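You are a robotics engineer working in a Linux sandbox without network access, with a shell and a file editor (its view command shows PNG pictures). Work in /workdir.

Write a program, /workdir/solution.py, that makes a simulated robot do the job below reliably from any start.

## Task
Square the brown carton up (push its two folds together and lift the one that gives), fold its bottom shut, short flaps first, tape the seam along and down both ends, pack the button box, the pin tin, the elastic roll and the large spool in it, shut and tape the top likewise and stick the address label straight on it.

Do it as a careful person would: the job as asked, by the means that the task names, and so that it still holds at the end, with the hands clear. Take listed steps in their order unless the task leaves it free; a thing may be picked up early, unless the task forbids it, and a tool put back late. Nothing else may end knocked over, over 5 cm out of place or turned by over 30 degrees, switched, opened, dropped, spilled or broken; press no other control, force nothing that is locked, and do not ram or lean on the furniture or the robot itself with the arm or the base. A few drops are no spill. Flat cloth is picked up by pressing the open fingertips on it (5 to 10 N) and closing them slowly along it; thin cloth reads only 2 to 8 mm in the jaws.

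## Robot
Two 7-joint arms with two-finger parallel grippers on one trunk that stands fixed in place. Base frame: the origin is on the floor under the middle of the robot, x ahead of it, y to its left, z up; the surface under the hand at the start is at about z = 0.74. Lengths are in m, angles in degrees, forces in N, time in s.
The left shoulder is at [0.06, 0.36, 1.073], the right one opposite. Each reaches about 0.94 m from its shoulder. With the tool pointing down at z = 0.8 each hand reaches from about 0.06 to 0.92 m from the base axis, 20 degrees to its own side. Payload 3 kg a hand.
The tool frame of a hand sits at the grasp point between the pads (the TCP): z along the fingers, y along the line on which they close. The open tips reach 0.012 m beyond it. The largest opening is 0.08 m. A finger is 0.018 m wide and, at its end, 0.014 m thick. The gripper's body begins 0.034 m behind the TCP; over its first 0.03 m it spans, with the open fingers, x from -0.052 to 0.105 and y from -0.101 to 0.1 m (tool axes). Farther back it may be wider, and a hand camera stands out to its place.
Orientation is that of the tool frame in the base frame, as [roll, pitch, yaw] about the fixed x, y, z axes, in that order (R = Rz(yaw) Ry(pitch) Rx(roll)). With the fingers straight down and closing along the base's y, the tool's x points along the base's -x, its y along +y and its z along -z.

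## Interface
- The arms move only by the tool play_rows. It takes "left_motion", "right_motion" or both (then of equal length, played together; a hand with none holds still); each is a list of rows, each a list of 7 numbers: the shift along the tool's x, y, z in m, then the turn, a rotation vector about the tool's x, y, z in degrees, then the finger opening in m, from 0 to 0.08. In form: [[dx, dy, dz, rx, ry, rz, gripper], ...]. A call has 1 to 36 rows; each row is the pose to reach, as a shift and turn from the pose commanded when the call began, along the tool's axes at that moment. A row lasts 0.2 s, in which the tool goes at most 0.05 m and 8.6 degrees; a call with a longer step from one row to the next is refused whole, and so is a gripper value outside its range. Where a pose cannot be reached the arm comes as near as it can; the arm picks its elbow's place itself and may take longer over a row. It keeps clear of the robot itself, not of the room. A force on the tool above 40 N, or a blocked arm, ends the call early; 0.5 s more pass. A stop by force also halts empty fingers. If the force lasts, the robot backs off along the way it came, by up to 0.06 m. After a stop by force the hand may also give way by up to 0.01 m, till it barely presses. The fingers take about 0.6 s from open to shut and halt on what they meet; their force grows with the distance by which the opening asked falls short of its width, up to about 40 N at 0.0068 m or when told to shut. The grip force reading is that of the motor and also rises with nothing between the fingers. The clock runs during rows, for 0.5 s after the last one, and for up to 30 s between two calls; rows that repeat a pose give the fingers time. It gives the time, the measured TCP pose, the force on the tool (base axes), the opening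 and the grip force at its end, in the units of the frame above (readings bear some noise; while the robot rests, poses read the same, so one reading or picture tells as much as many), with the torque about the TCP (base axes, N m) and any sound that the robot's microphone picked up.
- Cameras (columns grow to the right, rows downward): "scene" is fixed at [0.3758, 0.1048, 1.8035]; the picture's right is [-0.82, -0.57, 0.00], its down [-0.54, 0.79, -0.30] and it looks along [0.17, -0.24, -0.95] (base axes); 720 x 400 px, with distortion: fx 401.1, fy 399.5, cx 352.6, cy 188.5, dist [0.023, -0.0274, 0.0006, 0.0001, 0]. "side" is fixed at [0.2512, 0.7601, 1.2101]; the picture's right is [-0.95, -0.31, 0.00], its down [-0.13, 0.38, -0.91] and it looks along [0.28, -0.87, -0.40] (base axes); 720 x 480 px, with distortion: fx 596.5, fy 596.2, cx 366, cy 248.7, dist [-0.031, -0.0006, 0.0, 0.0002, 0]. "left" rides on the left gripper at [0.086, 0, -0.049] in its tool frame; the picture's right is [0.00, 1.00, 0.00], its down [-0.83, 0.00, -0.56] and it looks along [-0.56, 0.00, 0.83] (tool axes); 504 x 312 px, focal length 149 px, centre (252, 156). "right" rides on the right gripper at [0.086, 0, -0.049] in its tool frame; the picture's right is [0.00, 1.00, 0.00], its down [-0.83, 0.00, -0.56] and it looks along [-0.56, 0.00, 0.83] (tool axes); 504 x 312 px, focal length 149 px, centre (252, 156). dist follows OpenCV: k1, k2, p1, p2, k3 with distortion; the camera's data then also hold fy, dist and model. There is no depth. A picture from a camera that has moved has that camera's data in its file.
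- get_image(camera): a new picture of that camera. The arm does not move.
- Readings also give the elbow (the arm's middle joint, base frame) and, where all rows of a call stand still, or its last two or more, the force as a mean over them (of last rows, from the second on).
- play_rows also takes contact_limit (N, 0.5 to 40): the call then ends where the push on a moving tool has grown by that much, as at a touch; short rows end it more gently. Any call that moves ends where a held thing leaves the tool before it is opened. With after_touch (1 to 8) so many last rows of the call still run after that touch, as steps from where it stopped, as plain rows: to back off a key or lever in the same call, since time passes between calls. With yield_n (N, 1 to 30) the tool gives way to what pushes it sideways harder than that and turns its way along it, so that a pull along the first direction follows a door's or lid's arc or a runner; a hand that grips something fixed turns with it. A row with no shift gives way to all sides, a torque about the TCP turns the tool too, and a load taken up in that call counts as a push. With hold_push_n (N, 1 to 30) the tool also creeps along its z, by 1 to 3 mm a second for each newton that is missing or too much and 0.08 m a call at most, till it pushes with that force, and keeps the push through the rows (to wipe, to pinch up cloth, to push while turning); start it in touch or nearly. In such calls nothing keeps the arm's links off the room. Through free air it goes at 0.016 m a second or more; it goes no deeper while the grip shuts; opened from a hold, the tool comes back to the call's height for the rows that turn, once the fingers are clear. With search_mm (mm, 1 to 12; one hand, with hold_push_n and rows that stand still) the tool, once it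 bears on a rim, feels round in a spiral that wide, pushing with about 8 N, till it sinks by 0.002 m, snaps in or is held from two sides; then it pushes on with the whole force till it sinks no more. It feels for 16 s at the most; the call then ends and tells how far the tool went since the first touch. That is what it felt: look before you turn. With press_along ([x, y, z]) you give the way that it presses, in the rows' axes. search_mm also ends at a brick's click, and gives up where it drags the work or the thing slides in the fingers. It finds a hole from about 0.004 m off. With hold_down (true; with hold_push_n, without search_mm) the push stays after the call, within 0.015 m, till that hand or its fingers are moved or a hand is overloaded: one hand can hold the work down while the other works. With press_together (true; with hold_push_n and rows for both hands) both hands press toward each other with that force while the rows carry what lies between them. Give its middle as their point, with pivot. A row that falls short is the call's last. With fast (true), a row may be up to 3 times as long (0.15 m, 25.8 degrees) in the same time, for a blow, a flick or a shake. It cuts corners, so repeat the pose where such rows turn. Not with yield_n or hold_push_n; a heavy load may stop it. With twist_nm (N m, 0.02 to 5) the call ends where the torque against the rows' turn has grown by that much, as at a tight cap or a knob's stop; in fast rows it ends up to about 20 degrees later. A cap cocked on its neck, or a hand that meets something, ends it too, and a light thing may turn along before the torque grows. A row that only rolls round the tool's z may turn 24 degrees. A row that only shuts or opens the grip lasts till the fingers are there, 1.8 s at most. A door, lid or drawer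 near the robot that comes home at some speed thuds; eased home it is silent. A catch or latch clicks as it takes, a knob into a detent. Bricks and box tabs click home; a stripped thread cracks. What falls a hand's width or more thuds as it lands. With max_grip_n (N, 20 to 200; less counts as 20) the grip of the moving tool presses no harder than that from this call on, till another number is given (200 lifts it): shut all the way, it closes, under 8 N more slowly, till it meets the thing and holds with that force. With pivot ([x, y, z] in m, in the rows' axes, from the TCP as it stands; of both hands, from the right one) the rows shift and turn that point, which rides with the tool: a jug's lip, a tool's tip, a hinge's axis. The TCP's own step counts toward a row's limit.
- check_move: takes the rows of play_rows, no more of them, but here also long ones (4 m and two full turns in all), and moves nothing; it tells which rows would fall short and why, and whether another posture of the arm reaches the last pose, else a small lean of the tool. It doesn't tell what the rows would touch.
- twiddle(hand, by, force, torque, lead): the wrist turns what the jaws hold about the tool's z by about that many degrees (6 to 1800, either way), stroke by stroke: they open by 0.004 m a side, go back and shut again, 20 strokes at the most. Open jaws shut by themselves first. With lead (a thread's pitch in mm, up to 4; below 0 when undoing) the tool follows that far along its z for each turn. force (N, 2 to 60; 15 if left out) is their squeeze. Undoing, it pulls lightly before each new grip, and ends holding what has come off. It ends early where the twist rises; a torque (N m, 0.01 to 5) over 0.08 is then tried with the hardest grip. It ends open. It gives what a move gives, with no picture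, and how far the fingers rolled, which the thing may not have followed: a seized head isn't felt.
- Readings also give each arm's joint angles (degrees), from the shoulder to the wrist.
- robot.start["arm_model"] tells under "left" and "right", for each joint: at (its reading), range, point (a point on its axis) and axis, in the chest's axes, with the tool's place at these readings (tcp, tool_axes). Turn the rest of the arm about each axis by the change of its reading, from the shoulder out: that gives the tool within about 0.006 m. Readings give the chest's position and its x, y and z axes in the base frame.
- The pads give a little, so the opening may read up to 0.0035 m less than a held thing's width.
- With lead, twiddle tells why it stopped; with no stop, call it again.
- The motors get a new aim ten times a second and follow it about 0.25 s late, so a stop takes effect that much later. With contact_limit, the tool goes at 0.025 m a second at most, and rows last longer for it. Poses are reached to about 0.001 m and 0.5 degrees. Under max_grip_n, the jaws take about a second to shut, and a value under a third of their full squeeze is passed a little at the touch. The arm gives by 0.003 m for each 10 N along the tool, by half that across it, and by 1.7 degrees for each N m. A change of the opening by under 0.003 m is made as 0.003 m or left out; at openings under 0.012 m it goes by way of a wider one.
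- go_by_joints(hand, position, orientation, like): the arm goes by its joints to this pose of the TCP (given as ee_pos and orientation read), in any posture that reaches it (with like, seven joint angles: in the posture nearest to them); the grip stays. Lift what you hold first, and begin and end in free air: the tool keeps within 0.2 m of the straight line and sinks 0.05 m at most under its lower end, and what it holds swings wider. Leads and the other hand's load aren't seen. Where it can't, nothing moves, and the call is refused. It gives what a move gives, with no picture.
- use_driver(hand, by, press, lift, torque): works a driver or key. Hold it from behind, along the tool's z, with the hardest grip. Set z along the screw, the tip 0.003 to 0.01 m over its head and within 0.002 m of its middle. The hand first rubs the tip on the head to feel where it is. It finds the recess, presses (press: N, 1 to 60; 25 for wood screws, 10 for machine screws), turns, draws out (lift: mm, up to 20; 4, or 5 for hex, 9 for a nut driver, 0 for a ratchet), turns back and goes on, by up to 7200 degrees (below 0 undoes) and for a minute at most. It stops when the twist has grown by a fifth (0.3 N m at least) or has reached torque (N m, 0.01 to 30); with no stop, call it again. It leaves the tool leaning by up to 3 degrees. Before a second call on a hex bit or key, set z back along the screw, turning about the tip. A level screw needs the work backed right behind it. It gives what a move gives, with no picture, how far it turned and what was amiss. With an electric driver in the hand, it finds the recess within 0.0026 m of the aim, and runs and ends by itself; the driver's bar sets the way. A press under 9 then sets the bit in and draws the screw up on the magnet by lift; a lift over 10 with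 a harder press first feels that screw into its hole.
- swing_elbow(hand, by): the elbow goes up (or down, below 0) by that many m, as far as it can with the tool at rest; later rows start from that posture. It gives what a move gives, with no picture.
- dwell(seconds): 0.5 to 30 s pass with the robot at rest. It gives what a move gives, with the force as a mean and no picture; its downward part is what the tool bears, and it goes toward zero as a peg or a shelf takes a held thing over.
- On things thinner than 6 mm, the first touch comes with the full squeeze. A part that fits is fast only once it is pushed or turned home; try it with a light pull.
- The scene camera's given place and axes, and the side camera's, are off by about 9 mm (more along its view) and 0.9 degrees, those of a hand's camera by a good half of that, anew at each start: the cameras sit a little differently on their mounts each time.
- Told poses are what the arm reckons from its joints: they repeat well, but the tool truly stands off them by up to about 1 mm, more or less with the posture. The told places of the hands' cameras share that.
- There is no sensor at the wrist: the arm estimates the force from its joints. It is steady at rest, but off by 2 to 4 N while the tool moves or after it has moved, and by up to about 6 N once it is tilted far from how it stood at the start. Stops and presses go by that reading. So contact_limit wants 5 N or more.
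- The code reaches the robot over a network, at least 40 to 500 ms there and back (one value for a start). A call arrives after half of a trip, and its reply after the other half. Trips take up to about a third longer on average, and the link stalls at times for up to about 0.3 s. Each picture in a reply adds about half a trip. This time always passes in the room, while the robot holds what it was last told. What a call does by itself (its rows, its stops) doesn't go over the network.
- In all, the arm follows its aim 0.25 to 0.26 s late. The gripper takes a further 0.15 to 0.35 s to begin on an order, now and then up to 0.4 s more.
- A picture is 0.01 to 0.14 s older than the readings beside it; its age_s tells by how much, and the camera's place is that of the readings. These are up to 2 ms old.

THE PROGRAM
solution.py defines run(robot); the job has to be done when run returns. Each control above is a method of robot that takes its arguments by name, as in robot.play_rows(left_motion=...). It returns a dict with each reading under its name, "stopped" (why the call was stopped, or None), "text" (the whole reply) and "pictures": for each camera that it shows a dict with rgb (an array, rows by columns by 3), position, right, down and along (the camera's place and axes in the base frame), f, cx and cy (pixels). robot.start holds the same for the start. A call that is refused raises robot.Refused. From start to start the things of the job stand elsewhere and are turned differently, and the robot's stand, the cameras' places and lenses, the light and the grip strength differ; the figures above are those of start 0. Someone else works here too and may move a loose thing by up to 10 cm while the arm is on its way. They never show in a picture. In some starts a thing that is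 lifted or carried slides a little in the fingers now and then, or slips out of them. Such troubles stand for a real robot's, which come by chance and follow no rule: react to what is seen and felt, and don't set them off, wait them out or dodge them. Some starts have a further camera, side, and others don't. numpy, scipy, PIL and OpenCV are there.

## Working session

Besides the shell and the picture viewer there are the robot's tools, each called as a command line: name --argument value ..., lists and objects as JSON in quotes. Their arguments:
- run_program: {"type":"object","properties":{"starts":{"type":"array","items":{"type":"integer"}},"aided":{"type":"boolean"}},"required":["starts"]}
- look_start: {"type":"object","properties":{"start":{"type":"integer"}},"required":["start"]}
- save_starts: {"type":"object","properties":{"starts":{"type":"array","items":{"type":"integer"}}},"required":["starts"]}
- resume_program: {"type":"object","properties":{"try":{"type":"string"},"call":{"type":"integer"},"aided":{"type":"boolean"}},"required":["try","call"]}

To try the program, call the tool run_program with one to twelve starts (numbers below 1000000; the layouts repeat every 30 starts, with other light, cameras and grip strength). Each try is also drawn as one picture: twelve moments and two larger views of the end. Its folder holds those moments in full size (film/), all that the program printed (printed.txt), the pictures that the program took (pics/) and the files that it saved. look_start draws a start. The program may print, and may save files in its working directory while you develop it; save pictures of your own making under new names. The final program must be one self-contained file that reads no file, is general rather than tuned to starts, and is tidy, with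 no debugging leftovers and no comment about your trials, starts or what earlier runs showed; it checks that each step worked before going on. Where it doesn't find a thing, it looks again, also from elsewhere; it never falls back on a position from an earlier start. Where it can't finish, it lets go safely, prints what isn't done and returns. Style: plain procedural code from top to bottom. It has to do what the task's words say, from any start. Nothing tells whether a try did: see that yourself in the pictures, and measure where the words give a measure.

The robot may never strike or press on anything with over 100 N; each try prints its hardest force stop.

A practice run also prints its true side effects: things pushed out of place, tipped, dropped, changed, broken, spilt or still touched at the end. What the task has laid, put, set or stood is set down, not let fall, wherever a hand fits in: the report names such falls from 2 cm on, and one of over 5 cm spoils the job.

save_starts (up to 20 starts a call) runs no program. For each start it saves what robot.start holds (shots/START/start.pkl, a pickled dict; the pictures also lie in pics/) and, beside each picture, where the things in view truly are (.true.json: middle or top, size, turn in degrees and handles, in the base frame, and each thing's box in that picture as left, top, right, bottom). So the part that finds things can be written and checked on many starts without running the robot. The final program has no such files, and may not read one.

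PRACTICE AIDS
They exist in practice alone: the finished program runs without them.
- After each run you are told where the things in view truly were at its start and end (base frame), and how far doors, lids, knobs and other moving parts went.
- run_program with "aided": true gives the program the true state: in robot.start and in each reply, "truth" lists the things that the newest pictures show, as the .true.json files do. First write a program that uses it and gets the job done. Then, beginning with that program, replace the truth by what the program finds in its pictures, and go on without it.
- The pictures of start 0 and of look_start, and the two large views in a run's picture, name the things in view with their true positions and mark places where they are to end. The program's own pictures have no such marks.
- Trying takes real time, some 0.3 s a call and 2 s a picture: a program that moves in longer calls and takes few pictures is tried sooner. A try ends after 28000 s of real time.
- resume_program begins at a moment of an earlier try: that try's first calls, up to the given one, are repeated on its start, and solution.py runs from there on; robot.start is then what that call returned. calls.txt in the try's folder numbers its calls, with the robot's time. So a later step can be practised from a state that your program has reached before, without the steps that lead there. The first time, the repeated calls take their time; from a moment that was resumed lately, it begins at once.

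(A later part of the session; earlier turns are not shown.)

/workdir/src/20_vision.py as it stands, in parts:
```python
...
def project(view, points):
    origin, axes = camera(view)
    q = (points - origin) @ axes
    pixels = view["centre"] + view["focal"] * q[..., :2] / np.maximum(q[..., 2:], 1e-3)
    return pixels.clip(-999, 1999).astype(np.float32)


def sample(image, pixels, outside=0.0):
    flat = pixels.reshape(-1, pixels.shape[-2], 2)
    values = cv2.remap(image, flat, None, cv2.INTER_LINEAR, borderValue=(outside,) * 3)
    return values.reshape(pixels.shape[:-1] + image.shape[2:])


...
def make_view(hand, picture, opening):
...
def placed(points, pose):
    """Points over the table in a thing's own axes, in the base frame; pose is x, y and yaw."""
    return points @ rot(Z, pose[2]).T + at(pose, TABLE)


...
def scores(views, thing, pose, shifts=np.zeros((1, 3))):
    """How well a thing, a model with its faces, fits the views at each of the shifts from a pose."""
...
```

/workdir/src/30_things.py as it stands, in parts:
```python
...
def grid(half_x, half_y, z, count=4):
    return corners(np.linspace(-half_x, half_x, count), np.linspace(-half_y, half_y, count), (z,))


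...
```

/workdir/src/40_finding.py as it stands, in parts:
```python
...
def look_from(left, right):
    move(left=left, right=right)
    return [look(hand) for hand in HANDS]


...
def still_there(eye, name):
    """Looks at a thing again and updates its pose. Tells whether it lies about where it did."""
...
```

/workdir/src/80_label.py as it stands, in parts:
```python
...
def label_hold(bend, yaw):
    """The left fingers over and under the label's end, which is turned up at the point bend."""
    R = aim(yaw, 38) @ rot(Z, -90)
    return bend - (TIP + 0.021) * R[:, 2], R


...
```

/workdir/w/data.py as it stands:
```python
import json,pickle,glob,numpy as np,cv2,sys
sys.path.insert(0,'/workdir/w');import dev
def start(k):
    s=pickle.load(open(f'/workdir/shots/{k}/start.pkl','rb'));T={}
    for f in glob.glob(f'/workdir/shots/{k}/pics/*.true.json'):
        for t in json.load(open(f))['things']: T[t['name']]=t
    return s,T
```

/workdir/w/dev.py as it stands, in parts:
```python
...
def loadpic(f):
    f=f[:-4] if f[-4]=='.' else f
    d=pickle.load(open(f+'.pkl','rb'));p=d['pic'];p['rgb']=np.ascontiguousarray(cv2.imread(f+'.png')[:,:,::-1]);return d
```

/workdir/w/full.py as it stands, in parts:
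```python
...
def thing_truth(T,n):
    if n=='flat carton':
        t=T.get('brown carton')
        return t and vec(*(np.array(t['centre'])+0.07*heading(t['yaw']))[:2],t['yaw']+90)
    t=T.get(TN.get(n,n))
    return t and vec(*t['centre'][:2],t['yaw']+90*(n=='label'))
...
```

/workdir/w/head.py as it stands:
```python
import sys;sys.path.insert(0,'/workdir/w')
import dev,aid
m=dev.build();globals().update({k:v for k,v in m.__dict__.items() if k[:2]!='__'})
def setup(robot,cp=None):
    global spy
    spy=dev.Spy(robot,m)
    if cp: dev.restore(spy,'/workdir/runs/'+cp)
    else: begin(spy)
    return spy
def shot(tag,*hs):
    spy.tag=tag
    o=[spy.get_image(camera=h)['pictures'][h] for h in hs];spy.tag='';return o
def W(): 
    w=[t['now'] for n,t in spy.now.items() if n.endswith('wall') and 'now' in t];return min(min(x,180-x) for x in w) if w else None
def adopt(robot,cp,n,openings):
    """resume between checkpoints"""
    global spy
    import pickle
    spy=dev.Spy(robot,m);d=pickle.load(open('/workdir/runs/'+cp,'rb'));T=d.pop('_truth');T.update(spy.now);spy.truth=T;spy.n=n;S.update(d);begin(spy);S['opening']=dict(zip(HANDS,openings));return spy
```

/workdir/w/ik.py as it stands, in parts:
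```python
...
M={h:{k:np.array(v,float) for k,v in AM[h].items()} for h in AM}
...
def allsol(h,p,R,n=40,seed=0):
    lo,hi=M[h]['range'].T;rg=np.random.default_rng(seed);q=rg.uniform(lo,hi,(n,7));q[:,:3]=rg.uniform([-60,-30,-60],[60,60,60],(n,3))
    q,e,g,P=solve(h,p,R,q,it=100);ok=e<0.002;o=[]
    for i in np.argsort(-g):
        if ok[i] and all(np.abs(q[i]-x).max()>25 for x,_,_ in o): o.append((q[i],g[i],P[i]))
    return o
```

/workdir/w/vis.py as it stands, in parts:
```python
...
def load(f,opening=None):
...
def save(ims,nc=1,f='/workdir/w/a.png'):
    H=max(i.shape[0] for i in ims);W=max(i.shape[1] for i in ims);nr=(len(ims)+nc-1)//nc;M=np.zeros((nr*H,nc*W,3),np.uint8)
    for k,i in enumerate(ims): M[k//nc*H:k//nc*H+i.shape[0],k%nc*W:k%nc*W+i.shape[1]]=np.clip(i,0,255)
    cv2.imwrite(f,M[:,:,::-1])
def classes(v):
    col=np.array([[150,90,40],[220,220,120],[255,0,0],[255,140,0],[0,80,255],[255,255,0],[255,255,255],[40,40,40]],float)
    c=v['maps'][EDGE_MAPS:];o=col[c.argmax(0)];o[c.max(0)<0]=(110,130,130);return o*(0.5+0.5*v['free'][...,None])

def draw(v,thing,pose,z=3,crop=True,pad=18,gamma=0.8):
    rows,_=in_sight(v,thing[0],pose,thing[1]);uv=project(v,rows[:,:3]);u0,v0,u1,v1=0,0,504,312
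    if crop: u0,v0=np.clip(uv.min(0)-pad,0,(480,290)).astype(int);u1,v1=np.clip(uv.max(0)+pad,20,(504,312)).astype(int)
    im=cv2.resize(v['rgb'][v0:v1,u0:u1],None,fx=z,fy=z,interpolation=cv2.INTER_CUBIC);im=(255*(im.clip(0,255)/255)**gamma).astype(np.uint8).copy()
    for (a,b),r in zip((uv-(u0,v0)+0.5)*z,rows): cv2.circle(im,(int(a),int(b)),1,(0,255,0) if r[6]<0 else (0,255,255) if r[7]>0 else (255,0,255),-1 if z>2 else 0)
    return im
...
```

View /workdir/w/a.png

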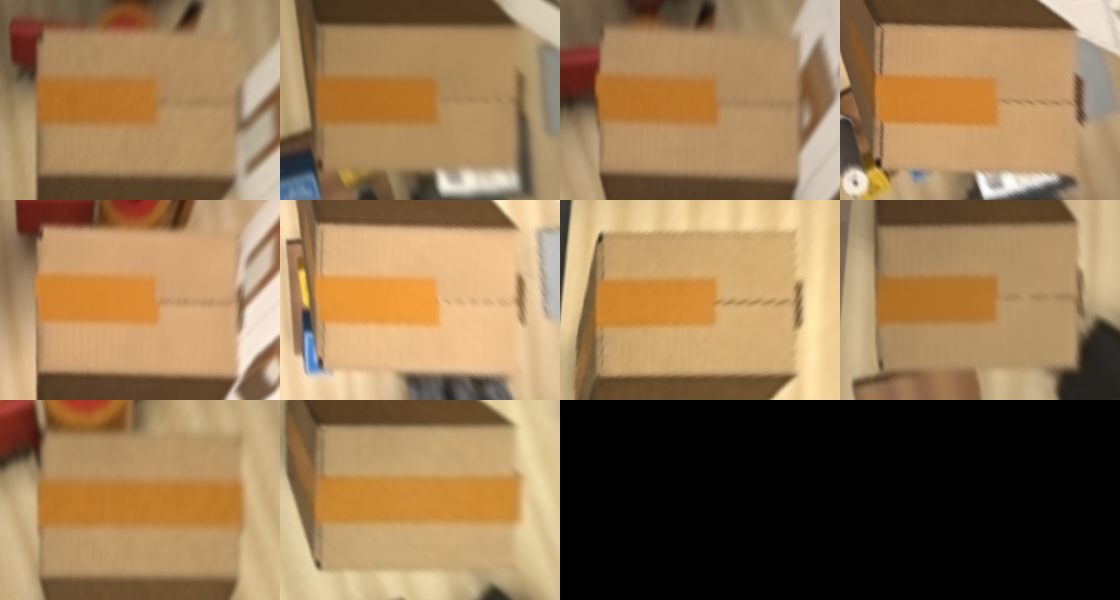

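```bash
cd /workdir/runs; for k in 0 28; do echo == $k; grep -E "tape_seam|roll_on_wall" 084_start$k/log.txt | head -24 | sed -E 's/ j\[[^]]*\]//; s/ e[0-9.]+//' | cut -c1-210; done
```

```text
== 0
#119 t=246 tape_seam:1119 R[ 0.498 -0.4 1.08 ] F[ 0 1 -1] w21.8  C[0.57,-0.13,0.861] -176/90 Bb=90 Bf=90 Bl=90 Br=90 Wb=90 Wl=90 Wr=90 ~gun[0.531,-0.399,1.097]/-1/90
#120 t=251 tape_seam:1120 R[ 0.803 -0.186 1.021] F[-1 2 0] w21.8  C[0.57,-0.13,0.861] -176/90 Bb=90 Bf=90 Bl=90 Br=90 Wb=90 Wl=90 Wr=90 ~gun[0.806,-0.185,0.984]/-176/90
#121 t=253 roll_on_wall:1112 R[ 0.804 -0.187 1.005] F[3 3 0] w21.8 !! heard: rip C[0.57,-0.13,0.861] -176/90 Bb=90 Bf=90 Bl=90 Br=90 Wb=90 Wl=90 Wr=90 ~gun[0.802,-0.186,0.968]/-176/90
#122 t=254 roll_on_wall:1115 R[ 0.802 -0.187 1.006] F[7 4 1] w21.8  C[0.57,-0.13,0.861] -176/90 Bb=90 Bf=90 Bl=90 Br=90 Wb=90 Wl=90 Wr=90
#123 t=256 roll_on_wall:1112 R[ 0.802 -0.187 1.023] F[5 2 1] w21.8 !! heard: rip C[0.57,-0.13,0.861] -176/90 Bb=90 Bf=90 Bl=90 Br=90 Wb=90 Wl=90 Wr=90 ~gun[0.801,-0.186,0.985]/-176/90
#124 t=258 roll_on_wall:1112 R[ 0.802 -0.186 1.046] F[ 4 1 -1] w21.8 !! heard: rip C[0.57,-0.13,0.862] -176/90 Bb=90 Bf=90 Bl=90 Br=90 Wb=90 Wl=90 Wr=90 ~gun[0.801,-0.186,1.008]/-176/90
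#125 t=265 tape_seam:1122 R[ 0.71 -0.192 1.103] F[ 0 2 -1] w21.8  C[0.57,-0.13,0.861] -176/90 Bb=90 Bf=90 Bl=90 Br=90 Wb=90 Wl=90 Wr=90 ~gun[0.727,-0.19,1.069]/-76/89
#126 t=269 tape_seam:1124 R[ 0.586 -0.2 1.106] F[0 0 0] w21.8  C[0.57,-0.13,0.861] -176/90 Bb=90 Bf=90 Bl=90 Br=90 Wb=90 Wl=90 Wr=90 ~gun[0.61,-0.198,1.077]/2/90
#127 t=272 tape_seam:1126 L[ 0.571 -0.142 0.938] F[0 1 2] w59.5 !! heard: snap, rip C[0.57,-0.13,0.861] -176/90 Bb=88 Bf=88 Bl=90 Br=90 Wb=90 Wl=90 Wr=90
#128 t=274 tape_seam:1128 L[ 0.572 -0.142 0.927] F[-1 1 26] w59.5  C[0.57,-0.13,0.861] -176/90 Bb=88 Bf=90 Bl=90 Br=90 Wb=90 Wl=90 Wr=90
#129 t=281 tape_seam:1130 R[ 0.346 -0.215 1.052] F[1 1 0] w21.8 !! heard: rip, rip, rip, rip C[0.57,-0.13,0.861] -176/90 Bb=90 Bf=90 Bl=90 Br=90 Wb=90 Wl=90 Wr=90 ~gun[0.383,-0.212,1.047]/4/90
#130 t=288 tape_seam:1131 R[ 0.28 -0.22 0.952] F[1 0 2] w21.8  C[0.57,-0.13,0.861] -176/90 Bb=90 Bf=90 Bl=90 Br=90 Wb=90 Wl=90 Wr=90 ~gun[0.315,-0.217,0.967]/3/90
#131 t=289 roll_on_wall:1112 R[ 0.291 -0.219 0.961] F[0 2 0] w21.8  C[0.57,-0.13,0.861] -176/90 Bb=90 Bf=90 Bl=90 Br=90 Wb=90 Wl=90 Wr=90 ~gun[0.326,-0.216,0.974]/3/90
#132 t=290 roll_on_wall:1115 R[ 0.291 -0.219 0.96 ] F[-2 2 0] w21.8 !! heard: rip C[0.57,-0.13,0.861] -176/90 Bb=90 Bf=90 Bl=90 Br=90 Wb=90 Wl=90 Wr=90
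#133 t=292 roll_on_wall:1115 R[ 0.292 -0.219 0.961] F[-6 1 0] w21.8  C[0.57,-0.13,0.861] -176/90 Bb=90 Bf=90 Bl=90 Br=90 Wb=90 Wl=90 Wr=90
#134 t=293 roll_on_wall:1112 R[ 0.291 -0.219 0.947] F[-4 0 0] w21.8 !! heard: rip C[0.57,-0.13,0.861] -176/90 Bb=90 Bf=90 Bl=90 Br=90 Wb=90 Wl=90 Wr=90 ~gun[0.327,-0.215,0.96]/3/90
#135 t=295 roll_on_wall:1112 R[ 0.292 -0.219 0.935] F[-6 1 1] w21.8  C[0.57,-0.13,0.861] -176/90 Bb=90 Bf=90 Bl=90 Br=90 Wb=90 Wl=90 Wr=90 ~gun[0.327,-0.216,0.947]/4/90
#136 t=296 roll_on_wall:1112 R[ 0.292 -0.219 0.923] F[-7 1 0] w21.8 !! heard: rip C[0.57,-0.13,0.861] -176/90 Bb=90 Bf=90 Bl=90 Br=90 Wb=90 Wl=90 Wr=90 ~gun[0.327,-0.216,0.935]/4/90
#137 t=299 tape_seam:1136 R[ 0.37 -0.214 1.022] F[-1 2 -1] w21.8  C[0.575,-0.129,0.861] -175/90 Bb=90 Bf=90 Bl=90 Br=90 Wb=90 Wl=90 Wr=90 ~gun[0.405,-0.211,1.009]/3/90
#138 t=300 tape_seam:1136 R[ 0.383 -0.213 1.029] F[0 1 1] w21.8 !! heard: snap C[0.575,-0.129,0.861] -175/90 Bb=90 Bf=90 Bl=90 Br=90 Wb=90 Wl=90 Wr=90 ~gun[0.417,-0.21,1.012]/3/90
#139 t=303 tape_seam:1142 R[ 0.34 -0.216 1.158] F[ 0 1 -2] w21.8  C[0.575,-0.129,0.861] -175/90 Bb=90 Bf=90 Bl=90 Br=90 Wb=90 Wl=90 Wr=90 ~gun[0.374,-0.213,1.141]/3/90
#140 t=306 tape_seam:1143 L[ 0.565 -0.049 1.079] F[0 1 1] w59.5  C[0.575,-0.129,0.861] -175/90 Bb=90 Bf=90 Bl=90 Br=90 Wb=90 Wl=90 Wr=90
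#141 t=310 tape_seam:1144 R[ 0.498 -0.4 1.079] F[0 0 1] w21.8  C[0.575,-0.129,0.861] -175/90 Bb=90 Bf=90 Bl=90 Br=90 Wb=90 Wl=90 Wr=90 ~gun[0.531,-0.399,1.097]/0/90
== 28
#119 t=272 tape_seam:1119 R[ 0.452 -0.4 1.079] F[-2 -1 -4] w22.0  C[0.513,-0.136,0.861] -164/90 Bb=91 Bf=90 Bl=93 Br=94 Wb=91 Wl=89 Wr=89 ~gun[0.488,-0.401,1.097]/1/90
#120 t=278 tape_seam:1120 R[ 0.75 -0.144 1.021] F[-1 -3 -5] w22.0  C[0.513,-0.136,0.861] -164/90 Bb=91 Bf=90 Bl=93 Br=94 Wb=91 Wl=89 Wr=89 ~gun[0.754,-0.144,0.982]/-166/91
#121 t=279 roll_on_wall:1112 R[ 0.751 -0.144 1.007] F[ 4 0 -3] w22.0 !! heard: rip C[0.513,-0.136,0.861] -164/90 Bb=91 Bf=90 Bl=93 Br=94 Wb=91 Wl=89 Wr=89 ~gun[0.75,-0.144,0.968]/-166/90
#122 t=281 roll_on_wall:1112 R[ 0.751 -0.144 1.024] F[ 4 -1 -5] w22.0 !! heard: rip C[0.513,-0.136,0.861] -164/90 Bb=91 Bf=90 Bl=93 Br=94 Wb=91 Wl=89 Wr=89 ~gun[0.75,-0.145,0.985]/-166/90
#123 t=284 roll_on_wall:1112 R[ 0.751 -0.144 1.046] F[ 4 -1 -5] w22.0 !! heard: rip C[0.513,-0.136,0.861] -164/90 Bb=91 Bf=90 Bl=93 Br=94 Wb=91 Wl=89 Wr=89 ~gun[0.75,-0.145,1.007]/-166/90
#124 t=291 tape_seam:1122 R[ 0.66 -0.169 1.103] F[-2 -2 -4] w22.0  C[0.513,-0.136,0.861] -164/90 Bb=91 Bf=90 Bl=93 Br=94 Wb=91 Wl=89 Wr=89 ~gun[0.677,-0.165,1.068]/105/91
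#125 t=295 tape_seam:1124 R[ 0.54 -0.202 1.105] F[-1 -1 -1] w22.0 !! heard: rip, rip C[0.513,-0.136,0.861] -164/90 Bb=91 Bf=90 Bl=93 Br=94 Wb=91 Wl=89 Wr=89 ~gun[0.564,-0.196,1.074]/19/91
#126 t=299 tape_seam:1126 L[ 0.514 -0.147 0.937] F[ 1 1 -1] w60.1  C[0.513,-0.136,0.861] -164/90 Bb=90 Bf=90 Bl=92 Br=94 Wb=91 Wl=89 Wr=89
#127 t=301 tape_seam:1128 L[ 0.516 -0.148 0.928] F[ 1 1 30] w60.1  C[0.513,-0.136,0.861] -164/90 Bb=90 Bf=90 Bl=92 Br=93 Wb=91 Wl=89 Wr=89
#128 t=308 tape_seam:1130 R[ 0.309 -0.266 1.052] F[-1 -2 -5] w22.0 !! heard: rip, rip, rip, rip C[0.513,-0.136,0.861] -164/90 Bb=90 Bf=90 Bl=92 Br=93 Wb=91 Wl=89 Wr=89 ~gun[0.346,-0.257,1.046]/15/90
#129 t=315 tape_seam:1131 R[ 0.246 -0.283 0.95 ] F[-2 -2 -4] w22.0  C[0.513,-0.136,0.861] -164/90 Bb=90 Bf=90 Bl=92 Br=92 Wb=91 Wl=89 Wr=89 ~gun[0.282,-0.275,0.965]/15/90
#130 t=317 roll_on_wall:1112 R[ 0.256 -0.281 0.96 ] F[ 0 -2 -5] w22.0  C[0.513,-0.136,0.861] -164/90 Bb=90 Bf=90 Bl=92 Br=92 Wb=91 Wl=89 Wr=89 ~gun[0.292,-0.272,0.973]/15/90
#131 t=318 roll_on_wall:1115 R[ 0.256 -0.281 0.96 ] F[-4 -3 -6] w22.0  C[0.513,-0.136,0.861] -164/90 Bb=90 Bf=90 Bl=92 Br=92 Wb=91 Wl=89 Wr=89
#132 t=319 roll_on_wall:1115 R[ 0.256 -0.28 0.96 ] F[-8 -3 -5] w22.0 !! heard: rip C[0.513,-0.136,0.861] -164/90 Bb=90 Bf=90 Bl=92 Br=92 Wb=91 Wl=89 Wr=89
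#133 t=321 roll_on_wall:1112 R[ 0.256 -0.28 0.947] F[-6 -2 -4] w22.0 !! heard: rip C[0.513,-0.136,0.861] -164/90 Bb=90 Bf=90 Bl=92 Br=92 Wb=91 Wl=89 Wr=89 ~gun[0.293,-0.271,0.959]/15/90
#134 t=322 roll_on_wall:1115 R[ 0.257 -0.28 0.946] F[-12 -4 -3] w22.0  C[0.513,-0.136,0.861] -164/90 Bb=90 Bf=90 Bl=92 Br=92 Wb=91 Wl=89 Wr=89
#135 t=324 roll_on_wall:1112 R[ 0.257 -0.28 0.934] F[-12 -2 -3] w22.0  C[0.513,-0.136,0.861] -164/90 Bb=90 Bf=90 Bl=92 Br=92 Wb=91 Wl=89 Wr=89 ~gun[0.293,-0.271,0.945]/15/90
#136 t=326 roll_on_wall:1112 R[ 0.257 -0.28 0.922] F[-11 -4 -4] w22.0 !! heard: rip C[0.513,-0.136,0.861] -164/90 Bb=90 Bf=90 Bl=92 Br=92 Wb=91 Wl=89 Wr=89 ~gun[0.294,-0.271,0.934]/15/90
#137 t=329 tape_seam:1136 R[ 0.333 -0.259 1.021] F[ 0 0 -4] w22.9  C[0.514,-0.135,0.861] -163/90 Bb=90 Bf=90 Bl=92 Br=92 Wb=91 Wl=89 Wr=89 ~gun[0.368,-0.251,1.005]/16/90
#138 t=330 tape_seam:1136 R[ 0.347 -0.256 1.029] F[-2 -3 -5] w22.9  C[0.514,-0.135,0.861] -163/90 Bb=90 Bf=90 Bl=92 Br=92 Wb=91 Wl=89 Wr=89 ~gun[0.38,-0.247,1.01]/16/90
#139 t=332 tape_seam:1136 R[ 0.36 -0.252 1.035] F[-2 -2 -4] w22.7 !! heard: snap C[0.514,-0.135,0.861] -163/90 Bb=90 Bf=90 Bl=92 Br=92 Wb=91 Wl=89 Wr=89 ~gun[0.392,-0.244,1.013]/15/90
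#140 t=335 tape_seam:1142 R[ 0.317 -0.264 1.164] F[-1 -2 -5] w22.7  C[0.514,-0.135,0.861] -163/90 Bb=90 Bf=90 Bl=92 Br=92 Wb=91 Wl=89 Wr=89 ~gun[0.348,-0.257,1.142]/15/90
#141 t=338 tape_seam:1143 L[ 0.49 -0.06 1.078] F[0 1 0] w60.1  C[0.514,-0.135,0.861] -163/90 Bb=90 Bf=90 Bl=92 Br=92 Wb=91 Wl=89 Wr=89
#142 t=341 tape_seam:1144 R[ 0.452 -0.4 1.079] F[-1 -1 -4] w22.4  C[0.514,-0.135,0.861] -163/90 Bb=90 Bf=90 Bl=92 Br=92 Wb=91 Wl=89 Wr=89 ~gun[0.488,-0.402,1.095]/0/90
```

```bash
cd /workdir/runs; ls 084_start0/film; tail -30 084_start0/printed.txt | cut -c1-400; ls 084_start0/*.txt 084_start0/*.json 2>/dev/null
```

```text
00_0s.png
01_29s.png
02_49s.png
03_72s.png
04_95s.png
05_116s.png
06_139s.png
07_166s.png
08_199s.png
09_235s.png
10_281s.png
11_327s.png
TROUBLE in taping its bottom call 150 : no tape is to be seen on the seam ['<lambda>:1477', 'tape_shut:1421']
cps {1: 15, 2: 45, 3: 58, 4: 108} t=326
084_start0/calls.txt
084_start0/log.txt
084_start0/printed.txt
```

```bash
cd /workdir/runs; for k in 0 1 20 21 28 7; do echo == $k; grep -E "FIT tape gun still" 084_start$k/log.txt | sed -E 's/ C\[.*//' | cut -c17-120; grep -E "tape_seam:1119" 084_start$k/log.txt | sed -E 's/.* R(\[[^]]*\]).*~gun(.*)/\1 \2/'; done
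```

```text
== 0
still_there [ 0.612 -0.519 10.377] s=0.45 err=1.9,1.4,0.4°
still_there [ 0.614 -0.519 10.242] s=0.68 err=3.8,1.3,0.2°
[ 0.498 -0.4 1.08 ] [0.531,-0.399,1.097]/-1/90
== 1
still_there [ 0.727 -0.61  10.679] s=0.58 err=0.6,0.9,0.7°
still_there [ 0.728 -0.609 10.329] s=0.67 err=2.2,1.5,0.3°
still_there [ 0.726 -0.608 11.051] s=0.53 err=0.5,1.9,0.1°
still_there [ 0.728 -0.608 10.82 ] s=0.69 err=1.8,1.6,-0.2°
[ 0.54 -0.402 1.079] [0.574,-0.402,1.096]/0/90
[ 0.542 -0.4 1.08 ] [0.578,-0.401,1.097]/0/90
== 20
still_there [ 0.512 -0.519 10.298] s=0.51 err=1.7,0.7,0.3°
still_there [ 0.513 -0.519 10.072] s=0.56 err=2.8,0.7,0.1°
[ 0.453 -0.4 1.08 ] [0.488,-0.4,1.097]/0/90
== 21
still_there [ 0.631 -0.649  5.278] s=0.51 err=2.1,-0.2,0.3°
still_there [ 0.633 -0.649  4.933] s=0.59 err=4.1,-0.2,-0.1°
[ 0.499 -0.462 1.08 ] [0.534,-0.463,1.097]/0/90
== 28
still_there [ 0.499 -0.436 -4.826] s=0.49 err=0.9,0.7,0.2°
still_there [ 0.501 -0.437 -4.966] s=0.65 err=2.9,0.1,0.0°
still_there [ 0.499 -0.437 -4.889] s=0.48 err=0.4,0.7,0.1°
still_there [ 0.501 -0.438 -5.105] s=0.64 err=2.0,0.2,-0.1°
[ 0.452 -0.4 1.079] [0.488,-0.401,1.097]/1/90
[ 0.453 -0.4 1.08 ] [0.489,-0.399,1.097]/0/90
== 7
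still_there [ 0.68  -0.623 11.498] s=0.48 err=2.1,-0.1,0.5°
still_there [ 0.682 -0.623 11.169] s=0.66 err=3.7,0.1,0.2°
[ 0.543 -0.45 1.079] [0.578,-0.45,1.096]/0/90
```

```bash
cd /workdir; cat w/ik.py w/dry.py; grep -A12 "checkpoint 10" runs/084_start28/log.txt | sed -E 's/ C\[.*//' | cut -c1-200 | tail -3; tail -7 runs/084_start28/log.txt | sed -E 's/ C\[.*//' | cut -c1-420
```

```text
import numpy as np,pickle
from scipy.spatial.transform import Rotation as Rot
_s=pickle.load(open('/workdir/shots/0/start.pkl','rb'));AM=_s['arm_model'];CH=np.array([0,0,1.073])
M={h:{k:np.array(v,float) for k,v in AM[h].items()} for h in AM}
def _rot(a,t):
    K=np.array([[0,-a[2],a[1]],[a[2],0,-a[0]],[-a[1],a[0],0]])
    return np.eye(3)+np.sin(t)[:,None,None]*K+(1-np.cos(t))[:,None,None]*(K@K)
def fk(h,q):
    """q (N,7) deg -> p,R,points,axes"""
    m=M[h];q=np.atleast_2d(q);N=len(q);R=np.tile(np.eye(3),(N,1,1));t=np.zeros((N,3));P=[];A=[]
    for i in range(7):
        a=m['axis'][i]/np.linalg.norm(m['axis'][i]);p=m['point'][i]
        P.append(R@p+t+CH);A.append(R@a)
        Ri=_rot(a,np.radians(q[:,i]-m['at'][i]))
        t=t+np.einsum('nij,nj->ni',R,p-Ri@p);R=R@Ri
    return R@m['tcp']+t+CH,R@m['tool_axes'].T,np.stack(P,1),np.stack(A,1)
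def solve(h,p,R,q,it=60,bias=0.3):
    m=M[h];lo,hi=m['range'].T;q=np.array(np.atleast_2d(q),float);mid=(lo+hi)/2;half=(hi-lo)/2
    for k in range(it):
        pp,RR,P,A=fk(h,q)
        e=np.c_[p-pp,0.3*Rot.from_matrix(R@RR.transpose(0,2,1)).as_rotvec()]
        J=np.concatenate([np.cross(A,pp[:,None]-P),0.3*A],2).transpose(0,2,1)
        Ji=J.transpose(0,2,1)@np.linalg.inv(J@J.transpose(0,2,1)+1e-4*np.eye(6))
        dq=np.einsum('nij,nj->ni',Ji,e)
        if k<it-8:
            n=-bias*((q-mid)/half)**5;n[:,2]-=bias*0.15*np.radians(q[:,2])
            dq+=n-np.einsum('nij,nj->ni',Ji@J,n)
        dq*=np.minimum(1,0.4/np.abs(dq).max(1,keepdims=True).clip(1e-9))
        q=np.clip(q+np.degrees(dq),lo,hi)
    pp,RR,P,A=fk(h,q)
    err=np.linalg.norm(np.c_[p-pp,0.3*Rot.from_matrix(R@RR.transpose(0,2,1)).as_rotvec()],axis=1)
    return q,err,np.minimum(q-lo,hi-q).min(1),P
HOME=np.array([10,15,0,120,0,45,0.])
def path(h,poses,q0=None):
    """follow poses from natural posture; returns joints, errs, margins"""
    q=HOME if q0 is None else q0;Q=[];E=[];G=[]
    for i,(p,R) in enumerate(poses):
        q,e,g,P=solve(h,p,R,q,it=60 if i==0 else 20);Q.append(q[0]);E.append(e[0]);G.append(g[0])
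    return np.array(Q),np.array(E),np.array(G)
def allsol(h,p,R,n=40,seed=0):
    lo,hi=M[h]['range'].T;rg=np.random.default_rng(seed);q=rg.uniform(lo,hi,(n,7));q[:,:3]=rg.uniform([-60,-30,-60],[60,60,60],(n,3))
    q,e,g,P=solve(h,p,R,q,it=100);ok=e<0.002;o=[]
    for i in np.argsort(-g):
        if ok[i] and all(np.abs(q[i]-x).max()>25 for x,_,_ in o): o.append((q[i],g[i],P[i]))
    return o
"""kinematic dry run: reach, joint limits and clearance of the hands from the other things"""
import warnings;warnings.simplefilter('ignore')
import sys,pickle,numpy as np,dev,ik
from scipy.spatial.transform import Rotation as Rot
L=pickle.load(open('/workdir/w/lay2.pkl','rb'))
L[18]['tape gun']=np.array([0.665,-0.44,10]);L[13]['board']=np.array([0.47,0.17,-90.]);L[23]['board']=np.array([0.485,0.05,-90.])
def dry(k,first=0,last=99):
    m=dev.build();S=m.S;d=L[k];vec=m.vec;rep={}
    class R:
        class Refused(Exception): pass
        def __init__(s):
            s.q={h:ik.HOME.copy() for h in m.HANDS};s.P={'left':(vec(.57,.31,.98),m.down(0)),'right':(vec(.62,-.29,1.08),m.down(0))};s.w={h:.08 for h in m.HANDS};s.start=s.reply()
        def reply(s):
            r={'stopped':None,'text':'heard snap'}
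            for h in m.HANDS: r.update({h+'_ee_pos':s.P[h][0],h+'_orientation':Rot.from_matrix(s.P[h][1]).as_euler('xyz',degrees=True),h+'_force':[0,0,0],h+'_width':s.w[h]})
            return r
        def where(s):
            f=sys._getframe(2)
            while f.f_code.co_filename!='main' or f.f_code.co_name in('move','go','shift','both','touch','reach','<listcomp>'): f=f.f_back
            return f.f_code.co_name
        def check(s,h,p,Rm,w,it):
            q,e,g,P=ik.solve(h,p,Rm,s.q[h],it=it)
            if e[0]>0.002: q,e,g,P=ik.solve(h,p,Rm,q,it=30)
            s.q[h]=q[0];key=(step,w,h[0])
            if e[0]>0.004: rep[key+('IK',)]=max(rep.get(key+('IK',),(0,)),(int(e[0]*1e3),tuple(np.round(p,2).tolist()),tuple(np.round(q[0]).astype(int).tolist())))
            for n,pts in obs.items():
                if n==S.get('item') or n in gone or (n=='tape gun' and w in('take_gun','put_back','tape_seam','close_in','roll_on_wall')and h=='right') or (n=='label' and w=='take_label'): continue
                c=m.clearance(p,Rm,s.w[h],pts);t=(pts-p)@Rm;c=min(c,np.maximum(np.hypot(t[:,0],t[:,1])-0.045,abs(t[:,2]+0.18)-0.09).min())
                if c<0.000: rep[key+(n,)]=min(rep.get(key+(n,),(99,)),(int(c*1e3),tuple(np.round(p,2).tolist()),'q',tuple(np.round(t[np.argmin([m.clearance(p,Rm,s.w[h],x[None]) for x in pts])],3).tolist())))
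        def play_rows(s,**kw):
            w=s.where()
            for h in m.HANDS:
                rows=kw.get(h+'_motion')
                if not rows: continue
                p0,R0=S['pose'][h];last=s.P[h]
                if kw.get('contact_limit') and w=='let_into_carton': rows=rows[:8]
                for i,r in enumerate(rows):
                    p,Rm=p0+R0@r[:3],R0@Rot.from_rotvec(np.radians(r[3:6])).as_matrix();s.w[h]=r[6]
                    if i==len(rows)-1 or np.linalg.norm(p-last[0])>0.03 or m.angle_between(Rm,last[1])>12: s.check(h,p,Rm,w,12);last=p,Rm
                s.P[h]=p,Rm
            return s.reply()
        def go_by_joints(s,hand,position,orientation,like):
            s.P[hand]=np.array(position),Rot.from_euler('xyz',orientation,degrees=True).as_matrix();q,e,g,_=ik.solve(hand,*s.P[hand],np.array(like,float)+np.outer((0,-90,90,-160,160),np.eye(7)[6]),it=40);s.q[hand]=q[np.argmin(e*1e5+abs(q-like).sum(1))];s.check(hand,*s.P[hand],s.where(),60);return s.reply()
        def dwell(s,seconds): return s.reply()
    m.begin(R());S.update({n:v for n,v in d.items() if v is not None});S['edge']=round((d['edge']-0.295)/0.05)*0.05+0.291;S['carton']=S['flat carton']
    for n,o in zip(m.ITEMS,((-.052,-.044),(.052,-.044),(-.052,.044),(.052,.044))):
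        if d[n] is None: S[n]=m.at(m.placed(vec(*o,0),S['board']),S['board'][2])
    obs={n:m.placed(m.THINGS[n][0][m.THINGS[n][0][:,7]>0,:3],S[n]) for n in m.ITEMS+('tape gun',)};gone=set()
    obs['tape gun']=np.r_[obs['tape gun'],m.placed(m.HUB+m.circle(0.055,0.054),S['tape gun'])]
    obs['label']=m.placed(m.grid(0.07,0.06,0.075,12)+0.014*m.X,S['label'])
    def width(h):
        n=sys._getframe(1).f_code.co_name
        if n=='take_item': return m.PACKING[S['item']][0]
        return 0.022 if n in('take_gun','put_back') else 0.003
    p0=m.pack
    def pack(h,n): S['item']=n;S['packer']=h;p0(h,n);gone.add(n)
    def see(thing): m.rest(*m.HANDS);return []
    def force(h): return vec(-9e3*(S['pose'][h][0][0]-S['carton'][0])*0,0,0)
    m.__dict__.update(see_tube=lambda:(see(0),85)[1],survey=lambda:0,see_carton=see,still_there=lambda *a:True,look=lambda h:0,fit=lambda v,t,p,*a:(p,1),flap_angles=lambda *a:vec(90,90),seam_is_taped=lambda *a:True,label_is_straight=lambda v:True,width=width,pack=pack,touch=lambda h,by,**k:m.shift(h,by/2))
    for step,(name,f) in enumerate(m.STEPS):
        if step<=last: f()
    print(k,'e%.2f'%S['edge'],*['%s(%.2f,%.2f)'%(n[0],*S[n][:2]) for n in('flat spot','spot','pack spot','tape spot')],S.get('packer'),*['\n     %s %s'%(' '.join(map(str,a)),b) for a,b in rep.items()],flush=True)
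if __name__=='__main__':
    for k in sys.argv[1:]: dry(int(k))
#378 t=908 take_label:1303 L[0.569 0.183 0.835] F[2 0 0] w0.4 j[ 115 -69 -114 134 -156 26 -6] e1.15 
#379 t=912 take_label:1305 L[0.59 0.17 0.915] F[ 1 0 -2] w0.4 j[ 115 -59 -106 133 -141 22 -10] e1.22 
#380 t=914 take_label:1307 L[0.59 0.17 0.995] F[ 1 -2 -1] w0.4 j[ 109 -46 -98 134 -125 15 -14] e1.28 
#375 t=902 reach:215 L[0.502 0.227 0.935] F[ 1 -1 -1] w80.1 j[ 92 -55 -97 150 -145 19 -7] e1.25 
#376 t=904 take_label:1301 L[0.535 0.205 0.835] F[ 1 -1 -1] w58.1 j[ 108 -69 -113 140 -159 27 -6] e1.15 
#377 t=906 take_label:1302 L[0.569 0.183 0.835] F[ 2 0 -1] w58.1 j[ 114 -69 -114 134 -156 26 -6] e1.15 
#378 t=908 take_label:1303 L[0.569 0.183 0.835] F[2 0 0] w0.4 j[ 115 -69 -114 134 -156 26 -6] e1.15 
#379 t=912 take_label:1305 L[0.59 0.17 0.915] F[ 1 0 -2] w0.4 j[ 115 -59 -106 133 -141 22 -10] e1.22 
#380 t=914 take_label:1307 L[0.59 0.17 0.995] F[ 1 -2 -1] w0.4 j[ 109 -46 -98 134 -125 15 -14] e1.28 
#381 t=917 lay_label:1323 L[ 0.539 -0.105 0.981] F[ 1 -2 -3] w0.2 j[ 164 -80 -88 118 -131 99 11] e1.13 !! left hand out of reach, approached as far as the arm can: row 12 (row 12: joint 1 at its end (1 is at the shoulder); short by 0.013 m and 2.0 degrees)
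```

```bash
cd /workdir/w; cat > t2.py <<'E'
from head import *
import ik,pickle
print(ik.M['left']['range'].astype(int).tolist())
L=pickle.load(open('lay2.pkl','rb'))
print(sorted([(int(d['label'][2]),round(d['label'][0],2),round(d['label'][1],2)) for d in L.values()]) if isinstance(L,dict) else 0)
def show(tag,p,R):
    o=ik.allsol('left',p,R,60);print(tag,*['%s m%d e%.2f |'%(np.round(q).astype(int).tolist(),g,P[3][2]) for q,g,P in o[:4]])
for x,y,yaw in((0.62,0.15,-33),(0.62,0.1,0),(0.62,0.1,30),(0.8,0.05,-30),(0.8,0.05,30)):
    show(f'pick {x},{y},{yaw}',*label_hold(vec(x-0.02,y,0.815),yaw))
for x,y,yaw in((0.535,-0.2,16),(0.535,-0.2,6),(0.58,-0.2,0),(0.625,-0.2,-10),(0.58,-0.27,0),(0.625,-0.27,-10)):
    show(f'lay {x},{y},{yaw}',*label_hold(vec(x-0.02,y,0.85),yaw))
E
python t2.py | sed 's/np.float64//g; s/, /,/g'
```

```text
[[-164,164],[-99,99],[-164,164],[6,174],[-164,164],[-33,179],[-209,119]]
[(-33,(0.61),(0.16)),(-28,(0.7),(0.02)),(-26,(0.83),(0.18)),(-18,(0.71),(0.05)),(-14,(0.83),(-0.01)),(-13,(0.8),(-0.03)),(-11,(0.8),(0.08)),(-10,(0.74),(0.06)),(-6,(0.79),(-0.03)),(-5,(0.62),(0.05)),(-5,(0.72),(0.18)),(-5,(0.74),(0.16)),(-3,(0.74),(0.15)),(-2,(0.64),(0.02)),(0,(0.62),(0.07)),(0,(0.64),(0.16)),(0,(0.67),(0.02)),(0,(0.72),(0.07)),(0,(0.77),(0.07)),(0,(0.82),(0.07)),(2,(0.7),(-0.02)),(4,(0.83),(-0.01)),(5,(0.78),(0.07)),(11,(0.84),(0.11)),(12,(0.7),(-0.04)),(12,(0.7),(0.11)),(14,(0.83),(0.02)),(22,(0.8),(0.12)),(26,(0.84),(0.0)),(28,(0.73),(0.12))]
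pick 0.62,0.15,-33 [114,-79,-112,133,-152,32,-18] m12 e1.10 | [102,72,-71,140,152,58,-189] m11 e1.14 | [-64,74,67,132,-153,29,-11] m10 e1.13 | [3,23,17,130,160,24,94] m3 e1.33 |
pick 0.62,0.1,0 [17,25,12,129,-130,34,59] m33 e1.33 | [109,78,-64,123,137,15,-140] m20 e1.10 | [-69,-83,114,125,135,18,-133] m16 e1.08 | [83,50,-45,139,19,-32,-49] m1 e1.23 |
pick 0.62,0.1,30 [30,28,7,123,-90,49,52] m51 e1.31 | [-81,-57,117,130,-21,9,15] m41 e1.21 | [-76,-67,117,130,20,9,-16] m31 e1.16 |
pick 0.8,0.05,-30 [-19,64,45,86,-135,11,1] m28 e1.16 | [70,68,-55,93,136,31,-183] m25 e1.15 | [145,-86,-111,93,-135,28,-29] m12 e1.06 | [10,53,14,102,-5,-25,-101] m7 e1.20 |
pick 0.8,0.05,30 [31,51,-1,83,-76,45,28] m47 e1.21 | [51,55,-27,85,-53,33,22] m44 e1.20 |
lay 0.535,-0.2,16 [63,42,-1,93,-67,56,34] m56 e1.25 | [-65,-78,111,97,24,37,-14] m21 e1.11 |
lay 0.535,-0.2,6 [61,39,-1,99,-76,48,34] m59 e1.27 | [-63,-76,113,104,29,24,-25] m22 e1.12 |
lay 0.58,-0.2,0 [55,41,0,96,-82,41,31] m58 e1.26 | [77,44,-28,98,-64,28,26] m54 e1.25 | [-69,-79,114,100,41,18,-41] m20 e1.10 |
lay 0.625,-0.2,-10 [48,43,1,93,-91,30,28] m55 e1.25 | [93,62,-53,101,-6,1,-20] m34 e1.18 | [-83,-67,126,100,23,2,-44] m32 e1.15 | [-75,-83,114,94,70,15,-74] m15 e1.08 |
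lay 0.58,-0.27,0 [60,50,-1,80,-72,44,22] m48 e1.21 | [-74,-83,112,84,34,28,-31] m16 e1.08 |
lay 0.625,-0.27,-10 [54,52,-1,78,-78,33,17] m46 e1.20 | [74,56,-31,81,-50,19,8] m42 e1.19 | [-80,-85,113,80,51,20,-54] m13 e1.07 |
```

```bash
cd /workdir/runs; sed -n '/checkpoint 1 /,/checkpoint 2 /p' 084_start7/log.txt | grep -E "FIT|!!" | sed -E 's/ j\[[^]]*\]//; s/ e[0-9.]+ / /; s/ C\[.*//' | cut -c1-170; echo; tail -32 084_start7/log.txt | sed -E 's/ j\[[^]]*\]//; s/ e[0-9.]+ / /; s/ C\[.*//' | cut -c1-190 | grep -E "FIT|!!"; echo; cat 084_start16/log.txt | grep FIT | cut -c1-120
```

```text
   FIT flat carton still_there [ 0.7   -0.327 45.817] s=0.54 err=-1.8,-0.0,-0.2°
   FIT flat carton still_there [ 0.7   -0.326 45.772] s=0.48 err=-1.8,0.3,-0.2°
#24 t=43 drag_flat:858 R[ 0.699 -0.326 0.765] F[0 0 1] w80.0 !! stopped in row 6 (right hand): the force on the tool changed by as much as was asked; the commanded pose n
   FIT flat carton spot_carton [ 0.598 -0.325  9.485] s=0.59 err=-0.2,-3.5,0.5°
   FIT flat carton still_there [ 0.598 -0.322  9.446] s=0.55 err=-0.2,-0.7,0.4°
   FIT flat carton still_there [ 0.597 -0.32   9.287] s=0.49 err=-0.9,1.1,0.3°
#38 t=68 drag_flat:858 R[ 0.597 -0.321 0.764] F[-2 0 2] w80.0 !! stopped in row 6 (right hand): the force on the tool changed by as much as was asked; the commanded pose 
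   FIT flat carton spot_carton [ 0.596 -0.321  5.451] s=0.58 err=-0.4,-4.0,0.5°
   FIT flat carton still_there [ 0.596 -0.318  5.319] s=0.54 err=-0.3,-1.3,0.3°
   FIT flat carton still_there [ 0.597 -0.317  5.797] s=0.46 err=0.6,-0.1,0.8°
#52 t=91 drag_flat:858 R[ 0.597 -0.317 0.764] F[0 0 2] w80.0 !! stopped in row 6 (right hand): the force on the tool changed by as much as was asked; the commanded pose n
   FIT flat carton spot_carton [ 0.594 -0.319  2.852] s=0.58 err=-1.6,-3.5,-0.1°
   FIT carton spot_carton [ 0.602 -0.364  1.18 ] s=0.59 err=-0.7,-3.7,1.2°

   FIT large spool still_there [ 0.685 -0.05  89.766] s=0.25 err=0.8,0.5,-0.2°
   FIT large spool find [ 0.684 -0.052 89.756] s=0.81 err=-0.2,-0.8,-0.2°
   FIT large spool still_there [ 0.685 -0.051 89.764] s=0.49 err=0.9,-0.1,-0.2°
   FIT large spool still_there [ 0.685 -0.051 89.808] s=0.25 err=0.7,0.3,-0.2°
   FIT large spool find [ 0.684 -0.052 89.708] s=0.82 err=0.3,-1.0,-0.3°
   FIT large spool still_there [ 0.685 -0.051 89.731] s=0.48 err=0.8,-0.2,-0.3°
   FIT large spool still_there [ 0.685 -0.051 89.736] s=0.26 err=0.8,0.1,-0.3°
   FIT large spool find [ 0.684 -0.052 89.706] s=0.81 err=0.0,-0.9,-0.3°
   FIT large spool still_there [ 0.685 -0.051 89.708] s=0.49 err=0.8,-0.1,-0.3°
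   FIT large spool still_there [ 0.685 -0.051 89.742] s=0.25 err=0.7,0.2,-0.3°
   FIT large spool find [ 0.684 -0.052 89.709] s=0.82 err=0.2,-0.9,-0.3°

   FIT flat carton find [  0.593  -0.135 -26.208] s=0.34 err=1.6,-0.6,-0.2° C[0.622,-0.071,0.742] -116/0 Wb=178 Wl=2
   FIT flat carton find [  0.593  -0.134 -26.29 ] s=0.34 err=1.5,-0.5,-0.3° C[0.622,-0.071,0.742] -116/0 Wb=178 Wl=2
   FIT flat carton find [  0.593  -0.134 -26.223] s=0.33 err=1.2,-0.5,-0.2° C[0.622,-0.071,0.742] -116/0 Wb=178 Wl=2
```

```bash
cd /workdir/w; ls ../runs/084_start7 | grep still_there.png | tail -2; ls ../runs/084_start16/*.png | wc -l; cat > t1.py <<'E'
from vis import *
ims=[]
fs=sorted(glob.glob('/workdir/runs/084_start7/p*still_there.pkl'))[-2:]
for f in fs:
    v=load(f);ims+=[draw(v,THINGS['large spool'],S['large spool'],z=1,crop=False),classes(v)]
fs=sorted(glob.glob('/workdir/runs/084_start16/p*look_from.pkl'))
vs=[load(f) for f in fs];print(S['wood'])
pose=vec(0.593,-0.134,-26.2);mo=THINGS['flat carton'][0]
for v in vs:
    print(v['hand'],[scores([v],(mo[k],[]),pose)[0].round(2) for k in (mo[:,6]<0,(mo[:,6]>=0)&(mo[:,7]>0),mo[:,7]<0)],np.median(sample(v['tone'],project(v,placed(grid(0.1,0.15,0.008,9),pose))),0).round(2))
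for v in vs[:4]: ims+=[draw(v,THINGS['flat carton'],pose,z=1,crop=False),classes(v)]
save(ims,4);im=cv2.imread('a.png');cv2.imwrite('a.png',cv2.resize(im,None,fx=0.84,fy=0.84,interpolation=cv2.INTER_AREA))
E
python t1.py | sed 's/np.float64//g'
```

```text
p328_r_still_there.png
p330_r_still_there.png
13
{'left': array([4.9314, 0.1897, 0.3488], dtype=float32), 'right': array([4.9377, 0.1653, 0.3177], dtype=float32)}
left [(0.4), (-0.43), (0.78)] [-0.11  0.04  0.03]
right [(0.4), (-0.12), (0.88)] [-0.15  0.06  0.05]
left [(0.34), (-0.42), (0.78)] [-0.06  0.04  0.03]
right [(0.36), (-0.15), (0.9)] [-0.13  0.05  0.05]
left [(0.32), (-0.24), (0.72)] [-0.18  0.05  0.03]
right [(0.35), (-0.0), (0.82)] [-0.24  0.06  0.05]
left [(0.24), (-0.37), (0.81)] [-0.23  0.04  0.03]
right [(0.38), (0.06), (0.88)] [-0.23  0.06  0.06]
left [(0.33), (-0.46), (0.81)] [-0.03  0.03  0.03]
right [(0.38), (-0.13), (0.87)] [-0.06  0.05  0.05]
```

View /workdir/w/a.png

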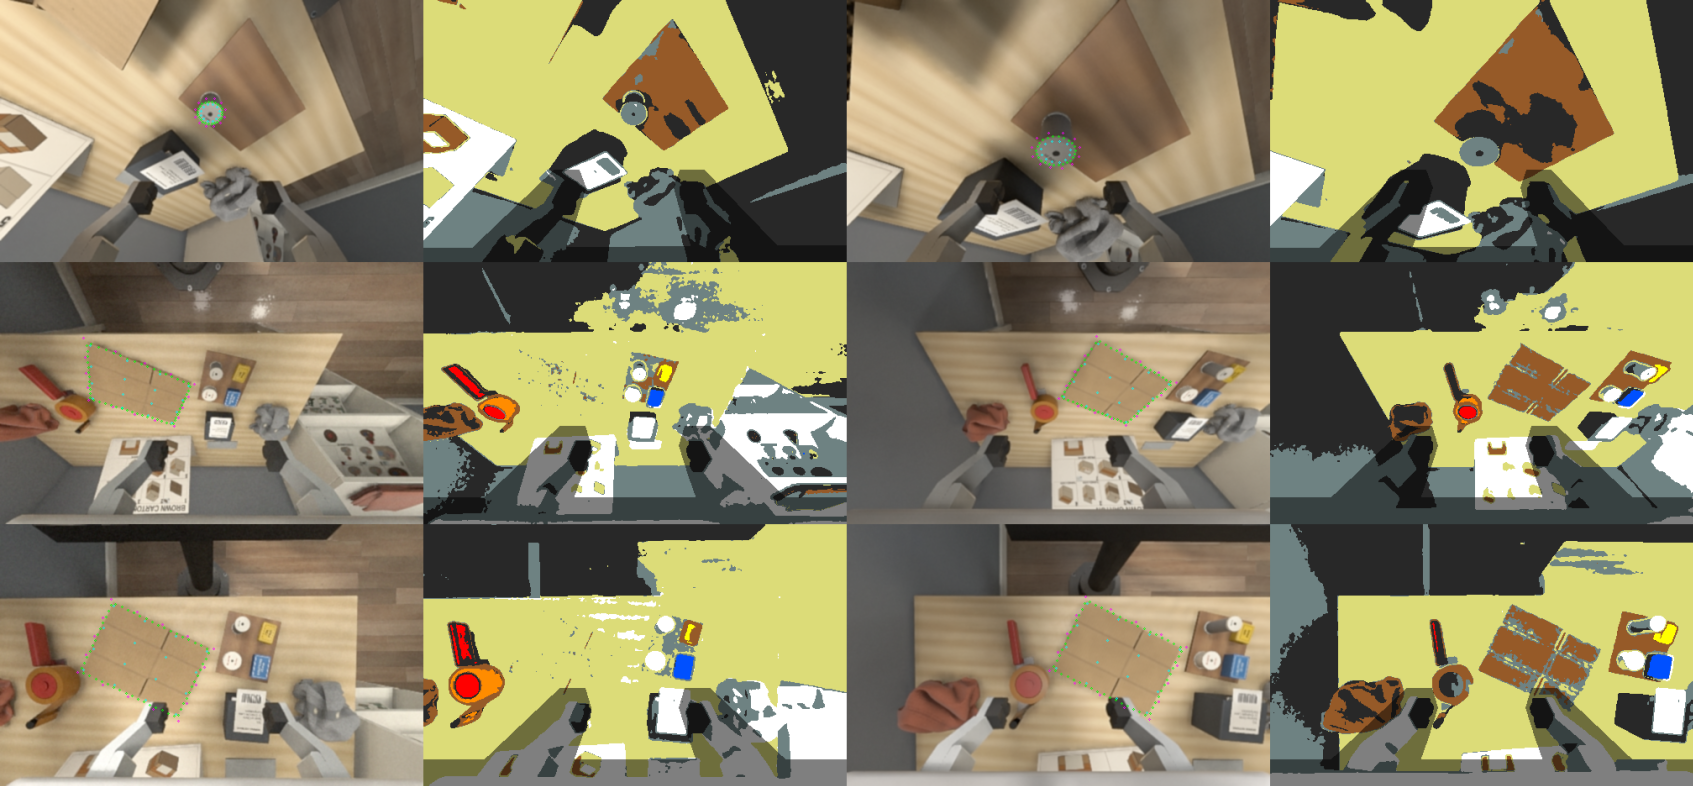

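```bash
cd /workdir/w; ls -d ../runs/*/ | while read d; do n=$(ls $d | grep -c "look_from.pkl"); [ $n -ge 6 ] && echo -n "$(basename $d) "; done; echo; cat > t1.py <<'E'
from vis import *
import full,os
seen=set()
for run in sorted(glob.glob('/workdir/runs/*'))[::-1]:
    fs=sorted(glob.glob(run+'/p0[01]*look_from.pkl'))[:6];k=run.split('start')[1]
    if len(fs)<6 or k in seen: continue
    seen.add(k);S['wood']={};o={}
    for f in fs:
        d=dev.loadpic(f);S['mount']={h:np.zeros(6) for h in HANDS};v=make_view(d['hand'],d['pic'],0.08);T=dev.loadpic(fs[-1])['truth']
        p=full.thing_truth(T,'flat carton')
        if p is None: continue
        for n,pts in (('c',placed(grid(0.1,0.15,0.008,15),p)),('t',placed(rim(0.145,0.195,0,25),p))):
            px=project(v,pts);t=sample(v['tone'],px)[sample(v['free'],px)>0.99];o.setdefault((v['hand'],n),[]).append(t[:,1]+t[:,2])
    print(k,*['%s t%s c%s'%(h[0],*[(100*np.percentile(np.concatenate(o[h,n]),(15,50,85))).round().astype(int) for n in 'tc']) for h in HANDS if (h,'c') in o],*[(100*(S['wood'][h][1:].sum())).round() for h in HANDS])
E
python t1.py
```

```text
080_start0 080_start17 081_start0 081_start1 081_start16 081_start2 081_start20 081_start28 081_start6 081_start7 082_start28 082_start6 083_start28 083_start6 084_start0 084_start1 084_start16 084_start20 084_start21 084_start28 084_start6 084_start7 
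7 l t[-3  0  5] c[15 16 17] r t[-5 -1  5] c[14 16 17] 40.0 45.0
6 l t[-4  0  6] c[15 17 18] r t[-4  0  5] c[16 17 18] 44.0 41.0
28 l t[-6 -1  7] c[14 15 19] r t[-6 -1  5] c[14 15 19] 43.0 37.0
21 l t[-2  1  5] c[16 17 18] r t[-4 -1  3] c[15 17 18] 42.0 37.0
20 l t[-4 -1  2] c[15 16 17] r t[-4 -1  3] c[14 16 17] 41.0 44.0
16 l t[-14 -10  -4] c[6 7 9] r t[-10  -7  -2] c[10 11 12] 54.0 48.0
1 l t[-10  -2   1] c[14 15 16] r t[-7 -3  1] c[15 16 17] 45.0 40.0
0 l t[-6 -2  0] c[11 13 14] r t[-6 -3  1] c[12 14 15] 46.0 49.0
2 l t[-6 -2  3] c[12 14 16] r t[-5 -1  4] c[14 16 17] 47.0 55.0
17 l t[-11  -4   4] c[11 13 17] r t[-8 -4  1] c[13 15 18] 46.0 8.0
```

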